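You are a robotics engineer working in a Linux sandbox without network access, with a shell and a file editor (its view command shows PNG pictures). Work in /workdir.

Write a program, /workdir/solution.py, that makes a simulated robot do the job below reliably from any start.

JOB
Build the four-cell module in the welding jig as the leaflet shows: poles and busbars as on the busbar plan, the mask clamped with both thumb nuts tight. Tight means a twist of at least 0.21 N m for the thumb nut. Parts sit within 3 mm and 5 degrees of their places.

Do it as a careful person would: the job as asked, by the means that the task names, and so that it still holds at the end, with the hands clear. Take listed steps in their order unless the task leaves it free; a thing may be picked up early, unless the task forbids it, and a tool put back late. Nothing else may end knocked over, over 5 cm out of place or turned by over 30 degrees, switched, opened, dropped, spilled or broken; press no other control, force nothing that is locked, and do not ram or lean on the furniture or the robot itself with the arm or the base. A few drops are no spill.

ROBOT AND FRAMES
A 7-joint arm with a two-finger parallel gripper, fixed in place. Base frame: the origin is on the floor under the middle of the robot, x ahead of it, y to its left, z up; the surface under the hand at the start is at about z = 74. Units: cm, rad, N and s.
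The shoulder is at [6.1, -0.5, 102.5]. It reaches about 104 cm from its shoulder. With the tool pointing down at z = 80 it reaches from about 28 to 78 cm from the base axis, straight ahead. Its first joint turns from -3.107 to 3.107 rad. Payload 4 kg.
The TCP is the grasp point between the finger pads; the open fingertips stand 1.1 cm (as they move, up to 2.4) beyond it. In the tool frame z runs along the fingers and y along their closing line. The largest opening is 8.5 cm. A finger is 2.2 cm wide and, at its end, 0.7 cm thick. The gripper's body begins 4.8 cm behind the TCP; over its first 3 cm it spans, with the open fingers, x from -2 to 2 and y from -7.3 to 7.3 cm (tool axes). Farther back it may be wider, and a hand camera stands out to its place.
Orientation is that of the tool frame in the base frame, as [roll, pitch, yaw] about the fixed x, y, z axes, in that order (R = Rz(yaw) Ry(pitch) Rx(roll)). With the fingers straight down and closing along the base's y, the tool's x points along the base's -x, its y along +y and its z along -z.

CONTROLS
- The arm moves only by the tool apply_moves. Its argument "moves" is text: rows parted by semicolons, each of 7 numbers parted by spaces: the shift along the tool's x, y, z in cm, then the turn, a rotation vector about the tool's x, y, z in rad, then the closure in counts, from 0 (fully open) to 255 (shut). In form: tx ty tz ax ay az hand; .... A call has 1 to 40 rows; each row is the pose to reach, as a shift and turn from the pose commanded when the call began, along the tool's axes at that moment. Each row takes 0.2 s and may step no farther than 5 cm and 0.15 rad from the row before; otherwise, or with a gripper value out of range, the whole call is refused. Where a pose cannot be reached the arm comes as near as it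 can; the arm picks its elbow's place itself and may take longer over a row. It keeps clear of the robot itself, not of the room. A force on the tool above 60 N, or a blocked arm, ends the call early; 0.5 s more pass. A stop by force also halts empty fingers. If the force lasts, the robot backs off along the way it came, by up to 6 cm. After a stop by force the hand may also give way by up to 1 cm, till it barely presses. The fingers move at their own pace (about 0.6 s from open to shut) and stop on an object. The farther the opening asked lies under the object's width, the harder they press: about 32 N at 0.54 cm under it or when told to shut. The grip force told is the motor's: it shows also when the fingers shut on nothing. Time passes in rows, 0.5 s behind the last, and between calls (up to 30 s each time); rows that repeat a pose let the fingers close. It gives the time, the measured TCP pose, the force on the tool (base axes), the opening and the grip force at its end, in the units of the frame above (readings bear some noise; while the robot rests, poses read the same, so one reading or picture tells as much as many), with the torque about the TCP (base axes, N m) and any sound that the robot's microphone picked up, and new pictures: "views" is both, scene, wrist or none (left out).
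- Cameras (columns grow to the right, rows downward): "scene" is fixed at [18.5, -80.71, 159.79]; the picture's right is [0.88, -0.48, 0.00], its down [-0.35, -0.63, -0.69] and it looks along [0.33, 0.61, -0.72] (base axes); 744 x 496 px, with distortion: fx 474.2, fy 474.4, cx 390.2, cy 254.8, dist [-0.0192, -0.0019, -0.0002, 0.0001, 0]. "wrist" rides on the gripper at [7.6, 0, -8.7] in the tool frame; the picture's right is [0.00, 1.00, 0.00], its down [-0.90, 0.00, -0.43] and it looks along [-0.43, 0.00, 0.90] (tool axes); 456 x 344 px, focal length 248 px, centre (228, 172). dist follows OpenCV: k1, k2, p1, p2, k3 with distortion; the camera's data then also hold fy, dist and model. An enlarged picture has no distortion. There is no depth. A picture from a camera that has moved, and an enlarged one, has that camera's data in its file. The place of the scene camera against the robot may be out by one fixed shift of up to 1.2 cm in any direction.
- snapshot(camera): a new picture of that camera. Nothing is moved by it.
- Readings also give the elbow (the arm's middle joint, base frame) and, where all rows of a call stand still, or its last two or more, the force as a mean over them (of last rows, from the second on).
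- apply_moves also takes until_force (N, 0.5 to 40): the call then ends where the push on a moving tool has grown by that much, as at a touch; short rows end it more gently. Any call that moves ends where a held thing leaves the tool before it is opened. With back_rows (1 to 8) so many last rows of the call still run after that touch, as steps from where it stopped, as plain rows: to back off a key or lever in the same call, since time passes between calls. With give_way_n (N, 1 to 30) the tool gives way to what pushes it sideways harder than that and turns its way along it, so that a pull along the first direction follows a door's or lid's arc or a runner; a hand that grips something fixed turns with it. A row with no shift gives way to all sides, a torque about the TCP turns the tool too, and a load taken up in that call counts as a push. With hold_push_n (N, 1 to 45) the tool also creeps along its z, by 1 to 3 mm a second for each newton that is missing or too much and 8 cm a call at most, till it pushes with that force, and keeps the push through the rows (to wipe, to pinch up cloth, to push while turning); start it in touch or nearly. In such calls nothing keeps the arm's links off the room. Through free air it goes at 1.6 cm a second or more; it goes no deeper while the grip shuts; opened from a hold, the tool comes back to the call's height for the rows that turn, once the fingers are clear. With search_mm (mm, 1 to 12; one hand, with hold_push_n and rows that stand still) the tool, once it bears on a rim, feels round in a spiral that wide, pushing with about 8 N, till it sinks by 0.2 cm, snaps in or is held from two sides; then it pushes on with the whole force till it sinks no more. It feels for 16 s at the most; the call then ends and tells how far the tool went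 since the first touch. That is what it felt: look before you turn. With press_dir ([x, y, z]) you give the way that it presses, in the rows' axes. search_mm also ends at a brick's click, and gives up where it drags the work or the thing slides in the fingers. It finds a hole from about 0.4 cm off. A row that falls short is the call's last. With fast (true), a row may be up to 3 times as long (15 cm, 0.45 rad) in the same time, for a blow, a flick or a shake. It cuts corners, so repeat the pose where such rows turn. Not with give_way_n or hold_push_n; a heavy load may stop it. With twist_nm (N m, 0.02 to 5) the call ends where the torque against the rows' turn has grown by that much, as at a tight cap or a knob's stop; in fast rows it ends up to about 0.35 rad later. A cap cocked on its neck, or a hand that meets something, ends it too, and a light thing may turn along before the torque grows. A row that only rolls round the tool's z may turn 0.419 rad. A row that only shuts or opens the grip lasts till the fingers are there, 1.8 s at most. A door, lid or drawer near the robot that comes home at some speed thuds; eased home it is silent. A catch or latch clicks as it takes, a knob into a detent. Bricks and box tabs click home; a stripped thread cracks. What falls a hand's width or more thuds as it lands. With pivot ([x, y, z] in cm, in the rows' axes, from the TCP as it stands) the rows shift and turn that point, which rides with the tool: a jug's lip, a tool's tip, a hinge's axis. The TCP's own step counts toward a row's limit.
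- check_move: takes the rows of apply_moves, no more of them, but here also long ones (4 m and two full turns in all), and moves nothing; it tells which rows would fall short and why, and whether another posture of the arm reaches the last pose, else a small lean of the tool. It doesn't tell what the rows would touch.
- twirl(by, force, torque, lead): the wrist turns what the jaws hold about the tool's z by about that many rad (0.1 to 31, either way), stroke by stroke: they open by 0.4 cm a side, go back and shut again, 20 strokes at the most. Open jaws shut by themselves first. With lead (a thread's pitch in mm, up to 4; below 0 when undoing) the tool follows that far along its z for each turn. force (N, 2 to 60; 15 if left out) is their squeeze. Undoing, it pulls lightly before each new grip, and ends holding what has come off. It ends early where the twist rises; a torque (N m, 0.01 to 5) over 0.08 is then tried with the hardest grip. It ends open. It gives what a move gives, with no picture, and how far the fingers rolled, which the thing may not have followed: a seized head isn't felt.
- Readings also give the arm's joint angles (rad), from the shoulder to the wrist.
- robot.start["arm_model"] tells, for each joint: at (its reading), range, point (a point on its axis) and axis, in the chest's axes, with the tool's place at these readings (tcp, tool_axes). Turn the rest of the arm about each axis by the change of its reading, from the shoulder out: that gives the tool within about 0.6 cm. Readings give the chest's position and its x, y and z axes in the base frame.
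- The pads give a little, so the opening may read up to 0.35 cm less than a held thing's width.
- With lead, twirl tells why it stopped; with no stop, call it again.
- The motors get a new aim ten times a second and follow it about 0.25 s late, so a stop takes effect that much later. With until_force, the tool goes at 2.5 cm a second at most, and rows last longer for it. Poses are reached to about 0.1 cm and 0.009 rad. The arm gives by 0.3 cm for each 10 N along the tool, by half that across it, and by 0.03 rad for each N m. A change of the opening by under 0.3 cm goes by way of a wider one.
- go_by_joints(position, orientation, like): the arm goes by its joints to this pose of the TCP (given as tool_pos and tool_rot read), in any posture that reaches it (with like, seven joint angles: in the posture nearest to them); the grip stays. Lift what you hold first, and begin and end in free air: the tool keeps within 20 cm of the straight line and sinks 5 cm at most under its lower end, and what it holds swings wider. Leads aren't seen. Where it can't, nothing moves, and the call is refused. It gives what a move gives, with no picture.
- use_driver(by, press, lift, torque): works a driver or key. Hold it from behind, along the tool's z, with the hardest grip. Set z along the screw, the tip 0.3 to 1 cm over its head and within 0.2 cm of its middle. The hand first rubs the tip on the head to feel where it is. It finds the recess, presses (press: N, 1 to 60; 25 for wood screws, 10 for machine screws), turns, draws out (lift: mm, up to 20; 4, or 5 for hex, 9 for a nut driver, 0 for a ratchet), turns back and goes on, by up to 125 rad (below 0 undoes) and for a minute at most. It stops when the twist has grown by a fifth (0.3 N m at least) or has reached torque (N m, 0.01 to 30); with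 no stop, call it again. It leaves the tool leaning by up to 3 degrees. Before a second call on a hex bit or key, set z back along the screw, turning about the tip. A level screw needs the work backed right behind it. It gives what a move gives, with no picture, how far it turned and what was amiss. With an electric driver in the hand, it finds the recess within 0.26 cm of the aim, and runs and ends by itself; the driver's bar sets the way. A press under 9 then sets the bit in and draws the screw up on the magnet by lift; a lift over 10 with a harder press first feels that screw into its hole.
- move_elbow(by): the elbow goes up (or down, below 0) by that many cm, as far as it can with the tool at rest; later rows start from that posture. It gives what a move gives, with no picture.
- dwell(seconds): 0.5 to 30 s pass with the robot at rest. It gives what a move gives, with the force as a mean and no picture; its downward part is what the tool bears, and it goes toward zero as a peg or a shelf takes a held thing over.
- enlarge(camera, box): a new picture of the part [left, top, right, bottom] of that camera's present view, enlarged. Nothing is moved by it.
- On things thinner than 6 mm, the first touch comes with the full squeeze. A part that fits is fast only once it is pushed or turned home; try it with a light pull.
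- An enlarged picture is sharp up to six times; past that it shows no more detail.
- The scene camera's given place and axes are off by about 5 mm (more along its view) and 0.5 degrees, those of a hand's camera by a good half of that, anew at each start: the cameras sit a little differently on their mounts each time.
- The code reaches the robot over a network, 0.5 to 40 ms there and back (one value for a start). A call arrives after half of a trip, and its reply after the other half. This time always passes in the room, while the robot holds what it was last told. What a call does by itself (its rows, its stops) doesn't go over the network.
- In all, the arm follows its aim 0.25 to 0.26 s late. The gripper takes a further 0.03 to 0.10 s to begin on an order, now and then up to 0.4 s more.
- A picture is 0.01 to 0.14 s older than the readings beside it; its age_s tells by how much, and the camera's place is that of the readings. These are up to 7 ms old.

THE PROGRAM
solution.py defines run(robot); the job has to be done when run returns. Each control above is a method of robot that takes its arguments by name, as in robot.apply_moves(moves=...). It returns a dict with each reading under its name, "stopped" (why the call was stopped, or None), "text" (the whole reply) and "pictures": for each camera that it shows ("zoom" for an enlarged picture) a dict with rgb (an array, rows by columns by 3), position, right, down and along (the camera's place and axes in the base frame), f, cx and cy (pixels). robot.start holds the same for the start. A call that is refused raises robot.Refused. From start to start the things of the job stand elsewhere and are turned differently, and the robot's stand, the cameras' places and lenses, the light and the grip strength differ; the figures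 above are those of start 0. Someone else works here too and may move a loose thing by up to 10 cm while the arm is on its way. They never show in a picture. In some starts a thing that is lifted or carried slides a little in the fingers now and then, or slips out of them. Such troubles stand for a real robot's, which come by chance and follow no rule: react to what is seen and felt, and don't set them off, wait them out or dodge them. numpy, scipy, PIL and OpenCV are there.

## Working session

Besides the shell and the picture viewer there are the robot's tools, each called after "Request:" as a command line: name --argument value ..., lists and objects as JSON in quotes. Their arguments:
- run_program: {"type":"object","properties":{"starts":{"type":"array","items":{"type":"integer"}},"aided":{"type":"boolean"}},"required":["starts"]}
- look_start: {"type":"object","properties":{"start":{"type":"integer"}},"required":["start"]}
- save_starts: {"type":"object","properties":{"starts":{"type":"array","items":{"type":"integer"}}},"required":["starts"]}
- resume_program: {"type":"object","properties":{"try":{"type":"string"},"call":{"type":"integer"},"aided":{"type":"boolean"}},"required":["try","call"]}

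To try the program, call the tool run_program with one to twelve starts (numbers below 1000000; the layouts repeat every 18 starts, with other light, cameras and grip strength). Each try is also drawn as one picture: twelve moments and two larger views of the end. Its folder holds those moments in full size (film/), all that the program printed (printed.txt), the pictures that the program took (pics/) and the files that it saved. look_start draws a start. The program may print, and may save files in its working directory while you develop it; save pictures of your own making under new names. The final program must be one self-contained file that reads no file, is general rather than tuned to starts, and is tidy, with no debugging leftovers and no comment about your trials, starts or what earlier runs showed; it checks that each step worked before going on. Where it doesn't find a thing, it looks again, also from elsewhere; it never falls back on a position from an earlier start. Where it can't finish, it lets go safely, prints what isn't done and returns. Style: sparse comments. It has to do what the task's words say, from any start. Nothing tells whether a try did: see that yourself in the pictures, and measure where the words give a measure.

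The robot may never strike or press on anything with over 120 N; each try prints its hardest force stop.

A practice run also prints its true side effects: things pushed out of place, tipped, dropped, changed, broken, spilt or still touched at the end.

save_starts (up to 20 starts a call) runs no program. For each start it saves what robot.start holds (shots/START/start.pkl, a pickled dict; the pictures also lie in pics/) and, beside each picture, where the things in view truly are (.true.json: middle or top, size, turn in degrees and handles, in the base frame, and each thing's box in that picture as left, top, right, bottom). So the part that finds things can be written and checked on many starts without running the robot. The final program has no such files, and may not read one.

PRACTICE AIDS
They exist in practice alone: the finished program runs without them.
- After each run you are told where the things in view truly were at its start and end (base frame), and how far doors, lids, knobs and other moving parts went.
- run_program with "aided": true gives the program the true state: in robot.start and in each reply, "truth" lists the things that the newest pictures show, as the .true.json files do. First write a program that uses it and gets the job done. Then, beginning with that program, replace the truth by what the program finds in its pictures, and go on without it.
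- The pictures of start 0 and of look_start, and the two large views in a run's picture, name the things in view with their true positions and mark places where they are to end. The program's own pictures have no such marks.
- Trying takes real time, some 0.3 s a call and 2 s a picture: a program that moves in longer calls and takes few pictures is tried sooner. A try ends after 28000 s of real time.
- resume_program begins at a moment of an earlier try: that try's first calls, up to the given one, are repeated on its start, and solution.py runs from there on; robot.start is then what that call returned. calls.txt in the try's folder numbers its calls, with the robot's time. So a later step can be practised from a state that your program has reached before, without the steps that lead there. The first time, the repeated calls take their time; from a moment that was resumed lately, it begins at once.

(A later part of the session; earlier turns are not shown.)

View /tmp/a.png

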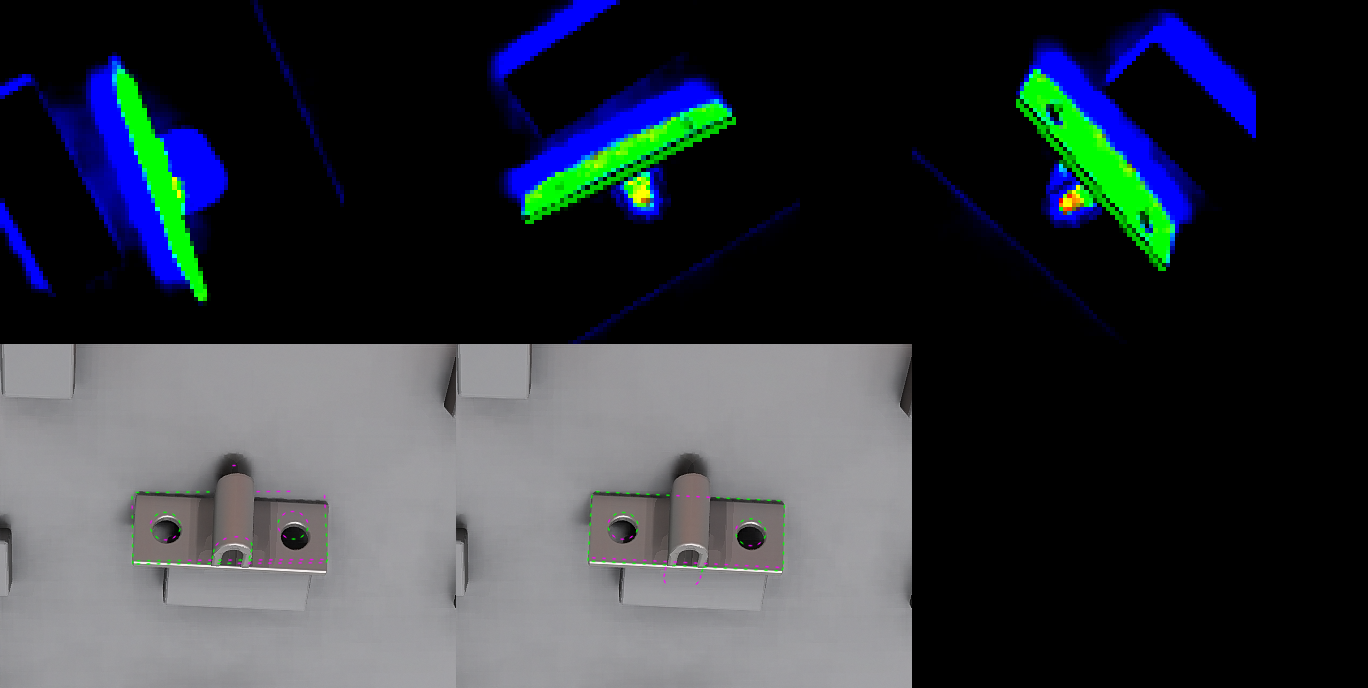

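```bash
cd /workdir/dev; wc -l *.py; cat e_find.py
```

```text
   110 a_base.py
   166 b_arm.py
   342 c_vision.py
   238 d_shapes.py
   365 e_find.py
     2 ed.py
    38 explib.py
   127 f_bench.py
    18 fake.py
    22 find_all.py
   216 g_move.py
   256 h_plan.py
   198 i_handle.py
   342 j_job.py
    12 mont.py
    18 plan_all.py
    15 reg.py
    28 resume.py
   122 tools.py
    16 truth.py
    10 v.py
    47 x_data.py
    21 x_data2.py
    12 x_data3.py
   117 x_dev.py
  2858 total


# ---------------------------------------------------------------- finding things

TABLE_COLOUR = np.array([81.5, 118, 100])
GOOD_FIT = 0.42
HALF_TURN = pose(rotation=rot(PI * EZ))
UPRIGHT, ON_FACE, ON_EDGE, INVERTED, LEANING = (rot(PI * v) for v in (0 * EZ, EY / 2, EX / 2, EX, -EY / 3))
ROLLED = [UPRIGHT, rot(0.85 * EX), ON_EDGE, INVERTED]
ASKEW = [rot(angle * axis) for axis in (EX, EY) for angle in (0.3, 0.6, 0.95, 1.28)]
END_OVER_END = pose(STACK_TOP * EZ, INVERTED)

# The other poses in which a shape shows nearly the same outline.
TWINS = {JIG: [HALF_TURN], PLATE: [END_OVER_END], CELL: [HALF_TURN, END_OVER_END, END_OVER_END @ HALF_TURN],
         MASK: [pose(3.2 * EZ, INVERTED)], **{shape: [pose(0.15 * EZ, INVERTED)] for shape in BUSBARS}}

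# How to look for a shape: the colour at its middle, the ways it may rest, the heights above the table that it
# may rest at, and the steps of the search in place and in yaw.
Look = collections.namedtuple("Look", "colour rests levels step yaw_step")
LOOKS = {
    JIG: Look(None, [UPRIGHT], (0,), 2, 0.15),
    RACK: Look(METAL, [UPRIGHT], (0,), 2, 0.1),
    TRAY: Look(METAL, [UPRIGHT], (0,), 2, 0.1),
    LEAFLET: Look(None, [LEANING], (-3.6,), 1.6, 0.08),
    PLAN: Look(None, [LEANING], (-3.6,), 1.6, 0.1),
    CELL: Look(BLUE, [UPRIGHT, ON_FACE, ON_EDGE], (0, 1), 1, 0.26),
    PLATE: Look(BLACK, [UPRIGHT, ON_FACE, ON_EDGE], (0, 1), 1, 0.26),
    SEPARATOR: Look(CREAM, [UPRIGHT, ON_FACE], (0, 0.8), 1, 0.2),
    COVER: Look(ORANGE, [UPRIGHT], (0.4, 1.8), 1, 0.1),
    MASK: Look(METAL, [UPRIGHT, INVERTED], (0.6,), 1, 0.07),
    NUT: Look(BRASS, ROLLED, (0, 0.8), 0.7, 0.5),
    LINK: Look(EDGY, ROLLED, (0, 0.8, 1.8), 0.5, 0.26),
    RED_BAR: Look(COPPER, ROLLED, (0, 0.8, 1.8), 0.5, 0.26),
    BLACK_BAR: Look(COPPER, ROLLED, (0, 0.8, 1.8), 0.5, 0.26),
}


def balance(views):
    """Takes the green of the table as the reference for all colours."""
    pixels = np.vstack([view.rgb[::4, ::4].reshape(-1, 3) for view in views]).astype(float)
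    red, green, blue = pixels.T
    table = (green > 1.2 * red) & (green > 1.05 * blue) & (green > 40)
    if table.sum() < 500:
        raise Trouble("the table is not in sight")
    View.gain = TABLE_COLOUR / np.median(pixels[table], axis=0)


def ramp(value, zero, one):
    return np.clip((value - zero) / (one - zero), 0, 1)


def colour_maps(view):
    """For each colour how well each pixel matches it; the layer OPEN tells where the hand is not in the way."""
    if "colours" not in view.cache:
        rgb = (cv2.GaussianBlur(view.rgb, (0, 0), 0.5) * View.gain).astype(np.float32)
        light = rgb.max(2)
        warm, cool = (np.log((rgb[..., k] + 8) / (rgb[..., 1] + 8)) for k in (0, 2))
        grey = ramp(np.abs(warm), 0.16, 0.08)
        glare = ramp(view.rgb[..., 0].astype(np.float32), 205, 235)
        maps = [None] * (OPEN + 1)
        maps[GREEN] = ramp(warm, -0.15, -0.25) * ramp(cool, 0.06, -0.02)
        maps[BLUE] = ramp(cool, 0.08, 0.2) * ramp(warm, -0.15, -0.3)
        maps[RED] = ramp(warm, 0.22, 0.4) * ramp(cool / np.maximum(warm, 0.1), -0.6, -0.35)
        maps[BLACK] = ramp(light, 100, 55) * ramp(warm, -0.27, -0.16) * ramp(warm, 0.45, 0.25) * ramp(cool, 0.2, 0.1)
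        maps[CREAM] = grey * ramp(cool, -0.025, -0.055) * ramp(cool, -0.26, -0.18) * ramp(light, 40, 65)
        maps[ORANGE] = ramp(warm, 0.25, 0.4) * ramp(cool, -0.15, -0.3)
        maps[METAL] = grey * ramp(np.abs(cool), 0.12, 0.06) * ramp(light, 45, 80)
        maps[BRASS] = ramp(cool, -0.2, -0.36) * ramp(warm, -0.25, -0.1) * ramp(warm / np.minimum(cool, -0.1), -0.75, -0.5)
        maps[BRASS] = np.maximum(maps[BRASS], 0.5 * glare * ramp(warm, 0.2, 0.1))
        maps[COPPER] = np.maximum(ramp(warm, 0.08, 0.2) * ramp(cool, -0.03, -0.12), 0.8 * glare * ramp(cool, 0.08, 0.02))
        maps[WHITE] = grey * ramp(np.abs(cool + 0.03), 0.16, 0.1) * ramp(light, 90, 130)
        maps[HOLE] = ramp(light / cv2.dilate(light, np.ones((7, 7), np.uint8)), 0.85, 0.6)
        maps[DARK] = ramp(light, 150, 90) * ramp(np.abs(warm), 0.3, 0.2)
        maps[SHINY] = ramp(warm, 0.18, 0.1) * ramp(np.abs(cool + 0.06), 0.2, 0.13) * (1 - 0.3 * maps[GREEN])
        steps = cv2.morphologyEx(view.smooth(), cv2.MORPH_GRADIENT, np.ones((7, 7), np.uint8))
        maps[EDGY] = ramp(steps.max(2), 10, 30)
        grid = np.stack(np.meshgrid(*(np.arange(2, n, 4.0) for n in view.size)), -1)
        far = view.eye + 30 * view.rays(grid.reshape(-1, 2))
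        free = ~blocked(far, view.eye, hand_shape(view.opening), view.tool, 0.1).reshape(grid.shape[:2])
        maps[OPEN] = cv2.resize(free.astype(np.float32), tuple(view.size), interpolation=cv2.INTER_NEAREST)
        view.cache["colours"] = np.round(255 * np.stack(maps)).astype(np.uint8).reshape(len(maps), -1)
    return view.cache["colours"]


def edge_maps(view, blur):
    """The picture's edges as doubled-angle vectors, spread by so many pixels."""
    if "edges" not in view.cache:
        dx, dy = (cv2.Sobel(view.smooth(), cv2.CV_32F, k, 1 - k, scale=1 / 8) for k in (1, 0))
        doubled = np.sum(dx * dx - dy * dy, 2) + 2j * np.sum(dx * dy, 2)
        strength = np.sqrt(np.abs(doubled)).astype(np.float32)
        angle = np.angle(doubled) / 2
        grid = np.stack(np.meshgrid(*(np.arange(n) for n in view.size)), -1)
        step = np.stack([np.cos(angle), np.sin(angle)], -1)
        crest = (strength >= sample(strength, grid + step)) & (strength > sample(strength, grid - step))
        view.cache["edges"] = (crest * ramp(strength, 1.5, 6) * np.exp(2j * angle)).astype(np.complex64)
    if blur not in view.cache:
        pair = view.cache["edges"].view(np.float32).reshape(view.size[1], view.size[0], 2)
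        view.cache[blur] = (cv2.GaussianBlur(pair, (0, 0), blur) * (2.5 * blur)).view(np.complex64).ravel()
    return view.cache[blur]


def look_up(view, local):
    """Flat pixel indices of points in the camera's frame, and how far each can be seen."""
    scale = np.float32(view.f) / np.maximum(local[..., 2], 1)
    u, v = (np.floor(local[..., k] * scale + np.float32(view.centre[k] + 0.5)).astype(np.int32) for k in (0, 1))
    inside = (u >= 0) & (u < view.size[0]) & (v >= 0) & (v < view.size[1]) & (local[..., 2] > 3)
    index = (v * view.size[0] + u) * inside
    return index, inside & (colour_maps(view)[OPEN][index] > 0)


def votes(points, views, colour, screens=()):
    """The share of views in which each point shows that colour."""
    total, count = 0, 0.5
    for view in views:
        index, seen = look_up(view, apply(inv(view.pose), points))
        for body in screens:
            seen[seen] = ~blocked(points[seen], view.eye, body.shape, body.T, 0.0)
        total, count = total + seen * (colour_maps(view)[colour][index] / 255), count + seen
    return total / count


def thinned(rows, count):
    return rows[np.random.default_rng(0).permutation(len(rows))[:count]].astype(np.float32)


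def rate(shape, poses, views, spread, count=60):
    """How well the shape, at each of many poses, explains the colours and the edges in the views."""
    spots = thinned(shape.spots, count)
    rows = thinned(shape.rows[(shape.rows[:, 13] >= 0.5) & (shape.rows[:, 14] == 0)], count)
    corners = rows[:, :3] - 0.3 * rows[:, 12:13] * (rows[:, 6:9] + rows[:, 9:12])
    colours = spots[:, 6].astype(int)
    sums = np.zeros((4, len(poses)))
    for view in views:
        local = (inv(view.pose) @ poses).astype(np.float32)
        middle = local[:, :3, :3] @ shape.middle + local[:, :3, 3]
        near = np.all(np.abs(middle[:, :2]) < middle[:, 2:] * view.size / 2 / view.f + shape.radius * 0.6, axis=1)
        if not near.any():
            continue
        R, t = local[near, :3, :3].transpose(0, 2, 1), local[near, None, :3, 3]
        eye = -np.einsum("nij,nj->ni", R, t[:, 0])
        distance = np.linalg.norm(middle[near], axis=1)[:, None].astype(np.float32)

        def facing(points, normals):
            return (eye @ normals.T - np.sum(points * normals, 1)) / distance

        index, seen = look_up(view, spots[:, :3] @ R + t)
        weight = seen * ramp(facing(spots[:, :3], spots[:, 3:6]), 0.05, 0.4)
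        sums[0, near] += np.sum(weight * colour_maps(view)[colours, index], 1) / 255
        sums[1, near] += weight.sum(1)

        points, tangents = corners @ R + t, rows[:, 3:6] @ R
        index, seen = look_up(view, points)
        a, b = facing(corners, rows[:, 6:9]), facing(corners, rows[:, 9:12])
        crease = (np.minimum(a, b) > 0) & (np.sum(rows[:, 6:9] * rows[:, 9:12], 1) < 0.9)
        weight = seen * (np.maximum(a, b) > 0.1) * np.where(crease, np.float32(0.3), np.float32(1))
        along = tangents[..., :2] * points[..., 2:] - points[..., :2] * tangents[..., 2:]
        along = along[..., 0] - 1j * along[..., 1]
        blur = float(np.clip(np.round(spread * view.f / np.median(distance)), 1, 9))
        match = -(edge_maps(view, blur)[index] * along ** 2).real / (np.abs(along) ** 2 + 1e-6)
        sums[2, near] += np.sum(weight * np.clip(match, 0, 1), 1)
        sums[3, near] += weight.sum(1)
    return sums[0] / (sums[1] + 0.1 * len(spots)), sums[2] / (sums[3] + 0.1 * len(rows))


def merit(shape, poses, views, spread, count=60):
    colour, edges = rate(shape, poses, views, spread, count)
    return colour * (0.15 + edges)


def placed(shape, middles, rotations):
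    poses = np.tile(np.eye(4), (len(middles), 1, 1))
    poses[:, :3, :3] = rotations
    poses[:, :3, 3] = middles - poses[:, :3, :3] @ shape.middle
    return poses


def climb(shape, T, views, sizes, rounds=5):
    """Improves a pose by trying random changes of shrinking size."""
    random = np.random.default_rng(1)
    for shrink in 0.68 ** np.arange(rounds):
        change = random.normal(size=(90, 6)) * sizes * shrink
        change[0] = 0
        poses = placed(shape, apply(T, shape.middle) + change[:, :3],
                       Rotation.from_rotvec(change[:, 3:]).as_matrix() @ T[:3, :3])
        scores = merit(shape, poses, views, 0.6 * sizes[0] * shrink ** 0.5, 110)
        best = np.argsort(-scores)[:6]
        T = placed(shape, apply(T, shape.middle) + change[best, :3].mean(0, keepdims=True),
                   rot(change[best, 3:].mean(0)) @ T[:3, :3])[0]
    return T, scores[best].mean()


def colour_share(body, views, scene):
    """How much of what should be seen of the body shows its colours."""
    spots = body.shape.spots
    total, count = 0.0, 0.5 + 0.02 * len(spots)
    for view in views:
        T = body.seen_from(view)
        points, normals = apply(T, spots[:, :3]), spots[:, 3:6] @ T[:3, :3].T
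        weight = ramp(np.sum(unit(view.eye - points) * normals, 1), 0.05, 0.4)
        weight *= in_sight(points, view, [other for other in scene if other is not body])
        index = look_up(view, apply(inv(view.pose), points))[0]
        total += weight @ colour_maps(view)[spots[:, 6].astype(int), index] / 255
        count += weight.sum()
    return total / count


def supports(point, scene):
    """The heights that a part could rest at below this point."""
    tops, bare = [], True
    for base in (body for body in scene if body.shape in (JIG, RACK, TRAY)):
        inset = np.min((base.shape.blocks[0, 3:6] - np.abs(apply(inv(base.T), point) - base.shape.blocks[0, :3]))[:2])
        tops += [base.T[2, 3] + rise for rise in ((0, 1) if base.shape is TRAY else (0,)) if inset > -1]
        bare &= inset < 1
    return tops + [body.T[2, 3] for body in scene if body.shape is TABLE and bare]


def settle(body, views, scene, reaches=(0.5, 0.25, 0.12), slack=FREE):
    """Fits the body's edges, level if that does as well; its score then also reflects its colours."""
    shape, scene = body.shape, [other for other in scene if other is not body]
    fit([body], views, scene, reaches, slack)
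    twins = [Body(shape, body.T @ twin) for twin in TWINS.get(shape, ())]
    twins = [twin for twin in twins if twin.T[2, 2] > -0.9 or shape is MASK]
    for twin in twins:
        fit([twin], views, scene, reaches[-2:], slack)
    if twins:
        best = max([body] + twins, key=lambda twin: colour_share(twin, views, scene)
                   + (twin.score - 0.4) * min(twin.evidence / (body.evidence + 3), 1.2) + 0.02 * (twin is body))
        if best is not body:
            body.T = best.T
            fit([body], views, scene, reaches[1:], slack)
    if shape is NUT:
        for centre in (0.84, 1.14):
            twin = Body(NUT, body.T @ pose(2 * centre * EZ, INVERTED))
            fit([twin], views, scene, reaches, FREE)
            if twin.score > body.score + 0.04:
                body.T, body.score = twin.T, twin.score
                break
    k = np.argmax(np.abs(body.T[2, :3]))
    tilt = aligning(body.T[:3, k] * np.sign(body.T[2, k]), EZ)
    if np.linalg.norm(tilt) < min(0.9 / shape.radius, 0.4):
        slotted = (shape, k) == (SEPARATOR, 2)
        level = Body(shape, turned(body.T, tilt * (not slotted), body.middle))
        drop = min([top - lowest(shape, level.T) for top in supports(body.middle, scene)] + [1], key=abs)
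        borne = abs(drop) < 0.45 and shape in STOCK
        level.T[2, 3] += drop * (abs(drop) < 0.45)
        fit([level], views, scene, reaches[1:],
            (RESTING if borne else LEVEL) + slotted * np.array([0, 0, 0, 0.06, 0.06, 0]))
        if level.score > body.score - (0.07 if borne else 0.04):
            body.T, body.score = level.T, level.score
    share = colour_share(body, views, scene)
    if shape in (RED_BAR, BLACK_BAR):
        rival = Body(BLACK_BAR if shape is RED_BAR else RED_BAR, body.T)
        share = max(share, 0.35) * (share >= colour_share(rival, views, scene))
    body.score *= share ** 0.5


def between_pads(shape, poses, opening):
    """For each pose in the tool frame, whether the pads could hold the part there."""
    return clearance(shape, poses, [Body(PADS, pose(tip_reach(opening) * EZ))]) < -0.1


def slid_poses(shape, T, view, square):
    """The likeliest poses, in the tool frame, of a part that may have slid or swung between the pads."""
    pads = (tip_reach(view.opening) - 1) * EZ
    rolls = (0,) if square else np.arange(-3, 4) * 0.08
    tilted = [turned(turned(T, roll * EX, pads), pitch * EY, pads) for pitch in np.arange(-12, 13) * 0.06 for roll in rolls]
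    shifts = np.array(list(itertools.product(np.arange(-7, 8) * 0.3, [0], np.arange(-3, 12) * 0.3)))
    poses = np.repeat(tilted, len(shifts), 0)
    poses[:, :3, 3] += np.tile(shifts, (len(tilted), 1))
    poses = poses[between_pads(shape, poses, view.opening)]
    poses = poses[np.argsort(-merit(shape, view.tool @ poses, [view], 0.2, 120))]
    best = list(poses[np.abs(poses[:, :3, :3] - T[:3, :3]).max((1, 2)) < 0.01][:3])
    for P in poses[:200]:
        if len(best) < 7 and all(np.dot(gap(P, other), (1, 4)) > 0.7 for other in best):
            best.append(P)
    return best


def levelled(T, height=None):
    """The nearest upright pose."""
    position = T[:3, 3] if height is None else [T[0, 3], T[1, 3], height]
    return pose(position, rot(aligning(T[:3, 2], EZ)) @ T[:3, :3])


def skyline(places, ground, bodies):
    """How high above the table the bodies stand at each place."""
    heights = np.zeros(len(places))
    for body in bodies:
        blocks, up = body.shape.blocks, body.T[2, :3] + 1e-9
        start = apply(inv(body.T), np.column_stack([places, np.full(len(places), ground)]))[:, None] - blocks[:, :3]
        a, b = (-blocks[:, 3:6] - start) / up, (blocks[:, 3:6] - start) / up
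        enter, leave = np.minimum(a, b).max(2), np.maximum(a, b).min(2)
        heights = np.maximum(heights, np.max(leave * (enter < leave), axis=1))
    return heights


def seed_poses(shape, views, places, ground, obstacles, tumbled):
    """Likely poses of the shape, the likeliest first. One that has tumbled may lean, or lie on top of things."""
    look = LOOKS[shape]
    parts = [body for body in obstacles if body.shape in STOCK]
    ways = list(itertools.product(look.rests, look.levels))
    if tumbled:
        tops = skyline(places, ground, obstacles)
        ways = list(itertools.product(ASKEW + [rot(2.7 * EY)] * (shape in BUSBARS), (0.4,)))
        ways += itertools.product(look.rests + ASKEW[::2], [np.where(tops > 1.1, tops, -10)])
    seeds = []
    for rest, level in ways:
        span = 0.7 if rest is LEANING else PI / 2 if abs(rest[2, 2]) > 0.99 else PI
        yaws = Rotation.from_rotvec(np.arange(-span, span - 0.01, look.yaw_step)[:, None] * EZ).as_matrix()
        height = ground + level + np.abs(rest[2]) @ (shape.high - shape.low) / 2
        middles = np.column_stack([places, np.broadcast_to(height, len(places))])
        middles = middles[middles[:, 2] > ground - 3]
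        dots = placed(DOT, middles, UPRIGHT)
        middles = middles[(clearance(DOT, dots, obstacles, 0) > -0.5) & (clearance(DOT, dots, parts, 1) > 0.2)]
        if look.colour is not None:
            around = [0.9 * heading(k * PI / 4) - 0.3 * EZ for k in range(8)] if look.colour == COPPER else [0]
            vote = np.max([votes(middles + step, views, look.colour, parts) for step in around], axis=0)
            keep = np.argsort(-vote)[:4000 if look.colour in (METAL, EDGY) else 700]
            middles = middles[keep[vote[keep] > (0.1 if look.colour == BLUE else 0.3)]]
        seeds.append(placed(shape, np.repeat(middles, len(yaws), 0), np.tile(yaws @ rest, (len(middles), 1, 1))))
    seeds = np.concatenate(seeds)
    for count, keep in ((20, 10000), (70, 2500)):
        scores = np.concatenate([merit(shape, part, views, 0.6 * look.step, count)
                                 for part in np.array_split(seeds, len(seeds) // 5000 + 1)])
        seeds = seeds[np.argsort(-scores)[:keep]]
    return seeds[clearance(shape, seeds, obstacles, 0) > -0.5 - 0.5 * look.step]


def overlaps(body, others):
    thickness = np.min(body.shape.high - body.shape.low)
    return any(clearance(body.shape, body.T, [other])[0] < -min(0.5, thickness / 3 if other.shape is body.shape else 1)
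               for other in others)


def seek(shape, count, views, places, ground, scene, good=GOOD_FIT, tumbled=False, doubts=()):
    """Up to so many bodies of this shape, with their middles near some of the places (x, y).

    Where a part was looked for in vain before (`doubts`), it takes a clearer fit.
    """
    step, yaw_step = LOOKS[shape].step, LOOKS[shape].yaw_step
    obstacles = [body for body in scene if body.shape is not TABLE]
    seeds = seed_poses(shape, views, places, ground, obstacles, tumbled)
    tilt = 0.02 if step > 1 else 0.1 if tumbled else 0.07
    sizes = np.r_[0.6 * step, 0.6 * step, 0.3, tilt, tilt, 0.5 * yaw_step]
    found, tried = [], []
    while len(found) < count:
        climbed = []
        while len(seeds) and len(climbed) < 10:
            climbed.append(climb(shape, seeds[0], views, sizes))
            middles = seeds[:, :3, :3] @ shape.middle + seeds[:, :3, 3]
            alike = np.abs(np.einsum("nij,ij->nj", seeds[:, :3, :3], seeds[0, :3, :3]))[:, 2 * (shape is NUT):].min(1) > 0.85
            seeds = seeds[(np.linalg.norm(middles - middles[0], axis=1) > 2.2 * step) | ~alike]
        for T, _ in sorted(climbed, key=lambda pair: -pair[1])[:5]:
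            tried.append(Body(shape, T))
            settle(tried[-1], views, scene + found, (0.6 * step, 0.3 * step, 0.12))
            if any(doubt.shape is shape and np.linalg.norm(doubt.middle - tried[-1].middle) < 1.5 for doubt in doubts):
                tried[-1].score -= 0.12
        tried = [body for body in tried if body.score > good and not overlaps(body, obstacles + found)]
        if not tried:
            return found and found + seek(shape, count - len(found), views, places, ground, scene + found, good,
                                          tumbled, doubts)
        found.append(max(tried, key=lambda body: body.score))
        tried.remove(found[-1])
        seeds = seeds[clearance(shape, seeds, found[-1:], 0) > -0.1]
    return found
```

```bash
cd /workdir/dev; cat f_bench.py; cat /tmp/q8.py; cat /tmp/q9.py
```

```text
# ---------------------------------------------------------------- what stands on the table

TABLE_HEIGHT = 74.0
BESIDE_JIG = {TRAY: (-3.5, -30.5, -0.4), RACK: (-2.5, 30, -0.4)}


class Bench:
    """The fixtures and the parts, where they were last seen."""

    def __init__(self):
        self.table = Body(TABLE, pose([50, 0, TABLE_HEIGHT]))
        self.jig = self.tray = self.rack = self.border = None
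        self.fixtures, self.loose, self.mounted, self.doubts = [self.table], [], [], []

    @property
    def ground(self):
        return self.table.T[2, 3]

    def scene(self, but=None):
        return [body for body in self.fixtures + self.loose + self.mounted if body is not but]

    def holder(self, shape):
        return self.rack if shape in (SEPARATOR, CELL, PLATE) else self.tray

    def inset(self, places):
        """How far within the table's border each place lies."""
        sides = unit(np.roll(self.border, -1, 0) - self.border)
        within = places[:, None] - self.border
        return np.min(sides[:, 0] * within[..., 1] - sides[:, 1] * within[..., 0], axis=1)

    def places(self, step, centre=None, radius=None, beyond=1.5):
        """A grid of places on the table, or on the part of it round a centre."""
        low, high = self.border.min(0) - beyond, self.border.max(0) + beyond
        grid = np.stack(np.meshgrid(*(np.arange(a, b, step) for a, b in zip(low, high))), -1).reshape(-1, 2)
        if centre is None:
            centre, radius = np.zeros(2), 93 + beyond
        grid = grid[np.linalg.norm(grid - centre[:2], axis=1) < radius]
        return grid[self.inset(grid) > -beyond]

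    def align(self, bodies, views, reaches, slack, good):
        """Fits fixtures together with the camera's seat on the hand, from other guesses too if the jig fits badly."""
        guess, poses = View.fix, [body.T for body in bodies]
        for shift in (0 * EX, 0.6 * EX, -0.6 * EX, 0.6 * EY, -0.6 * EY):
            View.fix = shifted(guess, shift)
            for body, T in zip(bodies, poses):
                body.T = T
            fit(bodies, views, self.scene(), reaches, slack, calibrate=True)
            if self.jig.score > good:
                return
        View.fix = np.eye(4)
        raise Trouble("the jig is not clearly in sight")

    def find_fixtures(self, views):
        balance(views)
        self.fixtures, self.loose = [self.table], []
        grid = np.array(list(itertools.product(range(10, 96), range(-90, 91), [self.ground])))
        green = (votes(grid, views, GREEN) > 0.55).reshape(86, 181).astype(np.uint8)
        green = cv2.morphologyEx(green, cv2.MORPH_OPEN, np.ones((3, 3), np.uint8)).ravel() > 0
        self.border = cv2.convexHull(grid[green, :2].astype(np.float32))[:, 0].astype(float)
        found = seek(JIG, 1, views, self.places(2), self.ground, [], 0.2)
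        if not found:
            raise Trouble("the jig is not in sight")
        self.jig = Body(JIG, levelled(found[0].T, self.ground + 1.2))
        self.align([self.jig], views, (2, 1.4, 1, 0.5, 0.25), LEVEL, 0.5)
        self.tray, self.rack = (Body(shape, self.jig.T @ pose(place)) for shape, place in BESIDE_JIG.items())
        self.fixtures = [self.table, self.jig, self.tray, self.rack]
        for body in (self.tray, self.rack):
            fit([body], views, self.fixtures, (1.5, 0.7, 0.3), LEVEL)
            if body.score < 0.4:
                for found in seek(body.shape, 1, views, self.places(2), self.ground, self.scene(body), 0.3):
                    body.T = levelled(found.T, self.ground + 0.8)
        fit(self.fixtures[1:], views, self.fixtures, (0.5, 0.25), LEVEL, calibrate=True)
        for shape, side in ((LEAFLET, 1), (PLAN, -1)):
            places = self.places(LOOKS[shape].step, beyond=20)
            behind, left = (places - self.jig.T[:2, 3] - [10, -10]).T
            self.fixtures += seek(shape, 1, views, places[(behind > 0) & (side * left > 0)], self.ground, self.fixtures, 0.3)
        # The table stands with its left end to a wall.
        self.fixtures.append(Body(WALL, pose([0, self.border[:, 1].max() + 2.5, self.ground])))

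    def exposure(self, body, views):
        """The largest share of the body that one of the views shows."""
        points = apply(body.T, body.shape.spots[:, :3])
        return max(in_sight(points, view, self.scene(body)).mean() for view in views)

    def confirm(self, body, views):
        """Refits the body to fresh views; tells whether it is still there."""
        near = climb(body.shape, body.T, views, np.array([0.6, 0.6, 0.05, 0.02, 0.02, 0.15]))[0]
        tries = [Body(body.shape, T) for T in (body.T.copy(), near)]
        for fresh in tries:
            settle(fresh, views, self.scene(body), slack=np.array([0.5, 0.5, 0.15, 0.06, 0.06, 0.1]))
        fresh = tries[int(tries[1].score > tries[0].score + 0.05)]
        if body.shape is NUT:
            fresh.T[:3, :3] = rot(aligning(body.T[:3, 2], fresh.T[:3, 2])) @ body.T[:3, :3]
        if fresh.score >= GOOD_FIT:
            body.T, body.score = fresh.T, fresh.score
        return fresh.score >= GOOD_FIT

    def review(self, views, bodies):
        """Forgets those of the bodies that the views should show and do not."""
        for body in list(bodies):
            if self.exposure(body, views) > 0.6 and not self.confirm(body, views):
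                self.forget(body)

    def mount(self, body):
        self.loose.remove(body)
        self.mounted.append(body)
        if body.shape is not NUT:
            body.T = body.seat

    def forget(self, body):
        self.loose.remove(body)
        self.doubts.append(body)

    def missing(self, shape):
        return STOCK[shape] - sum(body.shape is shape for body in self.loose + self.mounted)

    def lacking(self, shapes):
        return [shape for shape in shapes if self.missing(shape) > 0]

    def find_parts(self, shapes, views, centre=None, radius=None, tumbled=False, beyond=1.5):
        """Looks for those parts of these shapes that are not accounted for."""
        for shape in self.lacking(shapes):
            places = self.places(LOOKS[shape].step, centre, radius, beyond)
            self.loose += seek(shape, self.missing(shape), views, places, self.ground, self.scene(),
                               GOOD_FIT + 0.05 * tumbled, tumbled, self.doubts)
import sys,time; sys.path.insert(0,'/workdir/dev')
from tools import *
for run in ('020_start64','020_start55','020_start60'):
    ns=[v['n'] for v in trace(run)['views']]
    V=[tv(run,n)[0] for n in ns[19:22]]; v,B,h=tv(run,ns[21]); k=len(B.loose); t=time.time()
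    B.find_parts(BUSBARS,V,apply(B.tray.T,[-6.5,0,.7]),13)
    print(run,[(b.shape.name[:5],P_(b.T),round(b.score,2)) for b in B.loose[k:] if b.score<.72],len(B.loose)-k,time.time()-t)
import sys,time; sys.path.insert(0,'/workdir/dev')
from tools import *
run='020_start64'
ns=[v['n'] for v in trace(run)['views']]
V=[tv(run,n)[0] for n in ns[19:22]]; v,B,h=tv(run,ns[21])
B.find_parts([RED_BAR],V,apply(B.tray.T,[-6.5,0,.7]),13)
old=lib_all.settle; L=[]
def st(b,vs,sc,*a):
    T=b.T.copy(); old(b,vs,sc,*a); print(P_(T),'->',P_(b.T),'%.2f share %.2f rival %.2f'%(b.score,colour_share(b,vs,sc),colour_share(Body(RED_BAR,b.T),vs,sc))); L.append(b)
lib_all.settle=st
B.find_parts([BLACK_BAR],V,apply(B.tray.T,[-6.5,0,.7]),13)
lib_all.settle=old
ims=[]
for x in V:
    cm=colour_maps(x).reshape(-1,344,456); u=x.project(np.array([46.4,-35.7,75.7]))[0].astype(int)
    ims.append(cv2.resize(np.dstack([cm[RED],cm[COPPER],cm[DARK]])[u[1]-40:u[1]+40,u[0]-40:u[0]+40],None,fx=4.3,fy=4.3,interpolation=0))
v,B,h=tv('020_start57',470); b=[b for b in B.loose if b.shape is LINK][0]; ims.append(draw(v,[b],B.scene(),1)); B.confirm(b,[v]); ims.append(draw(v,[b],B.scene(),1))
show(ims,3)
```

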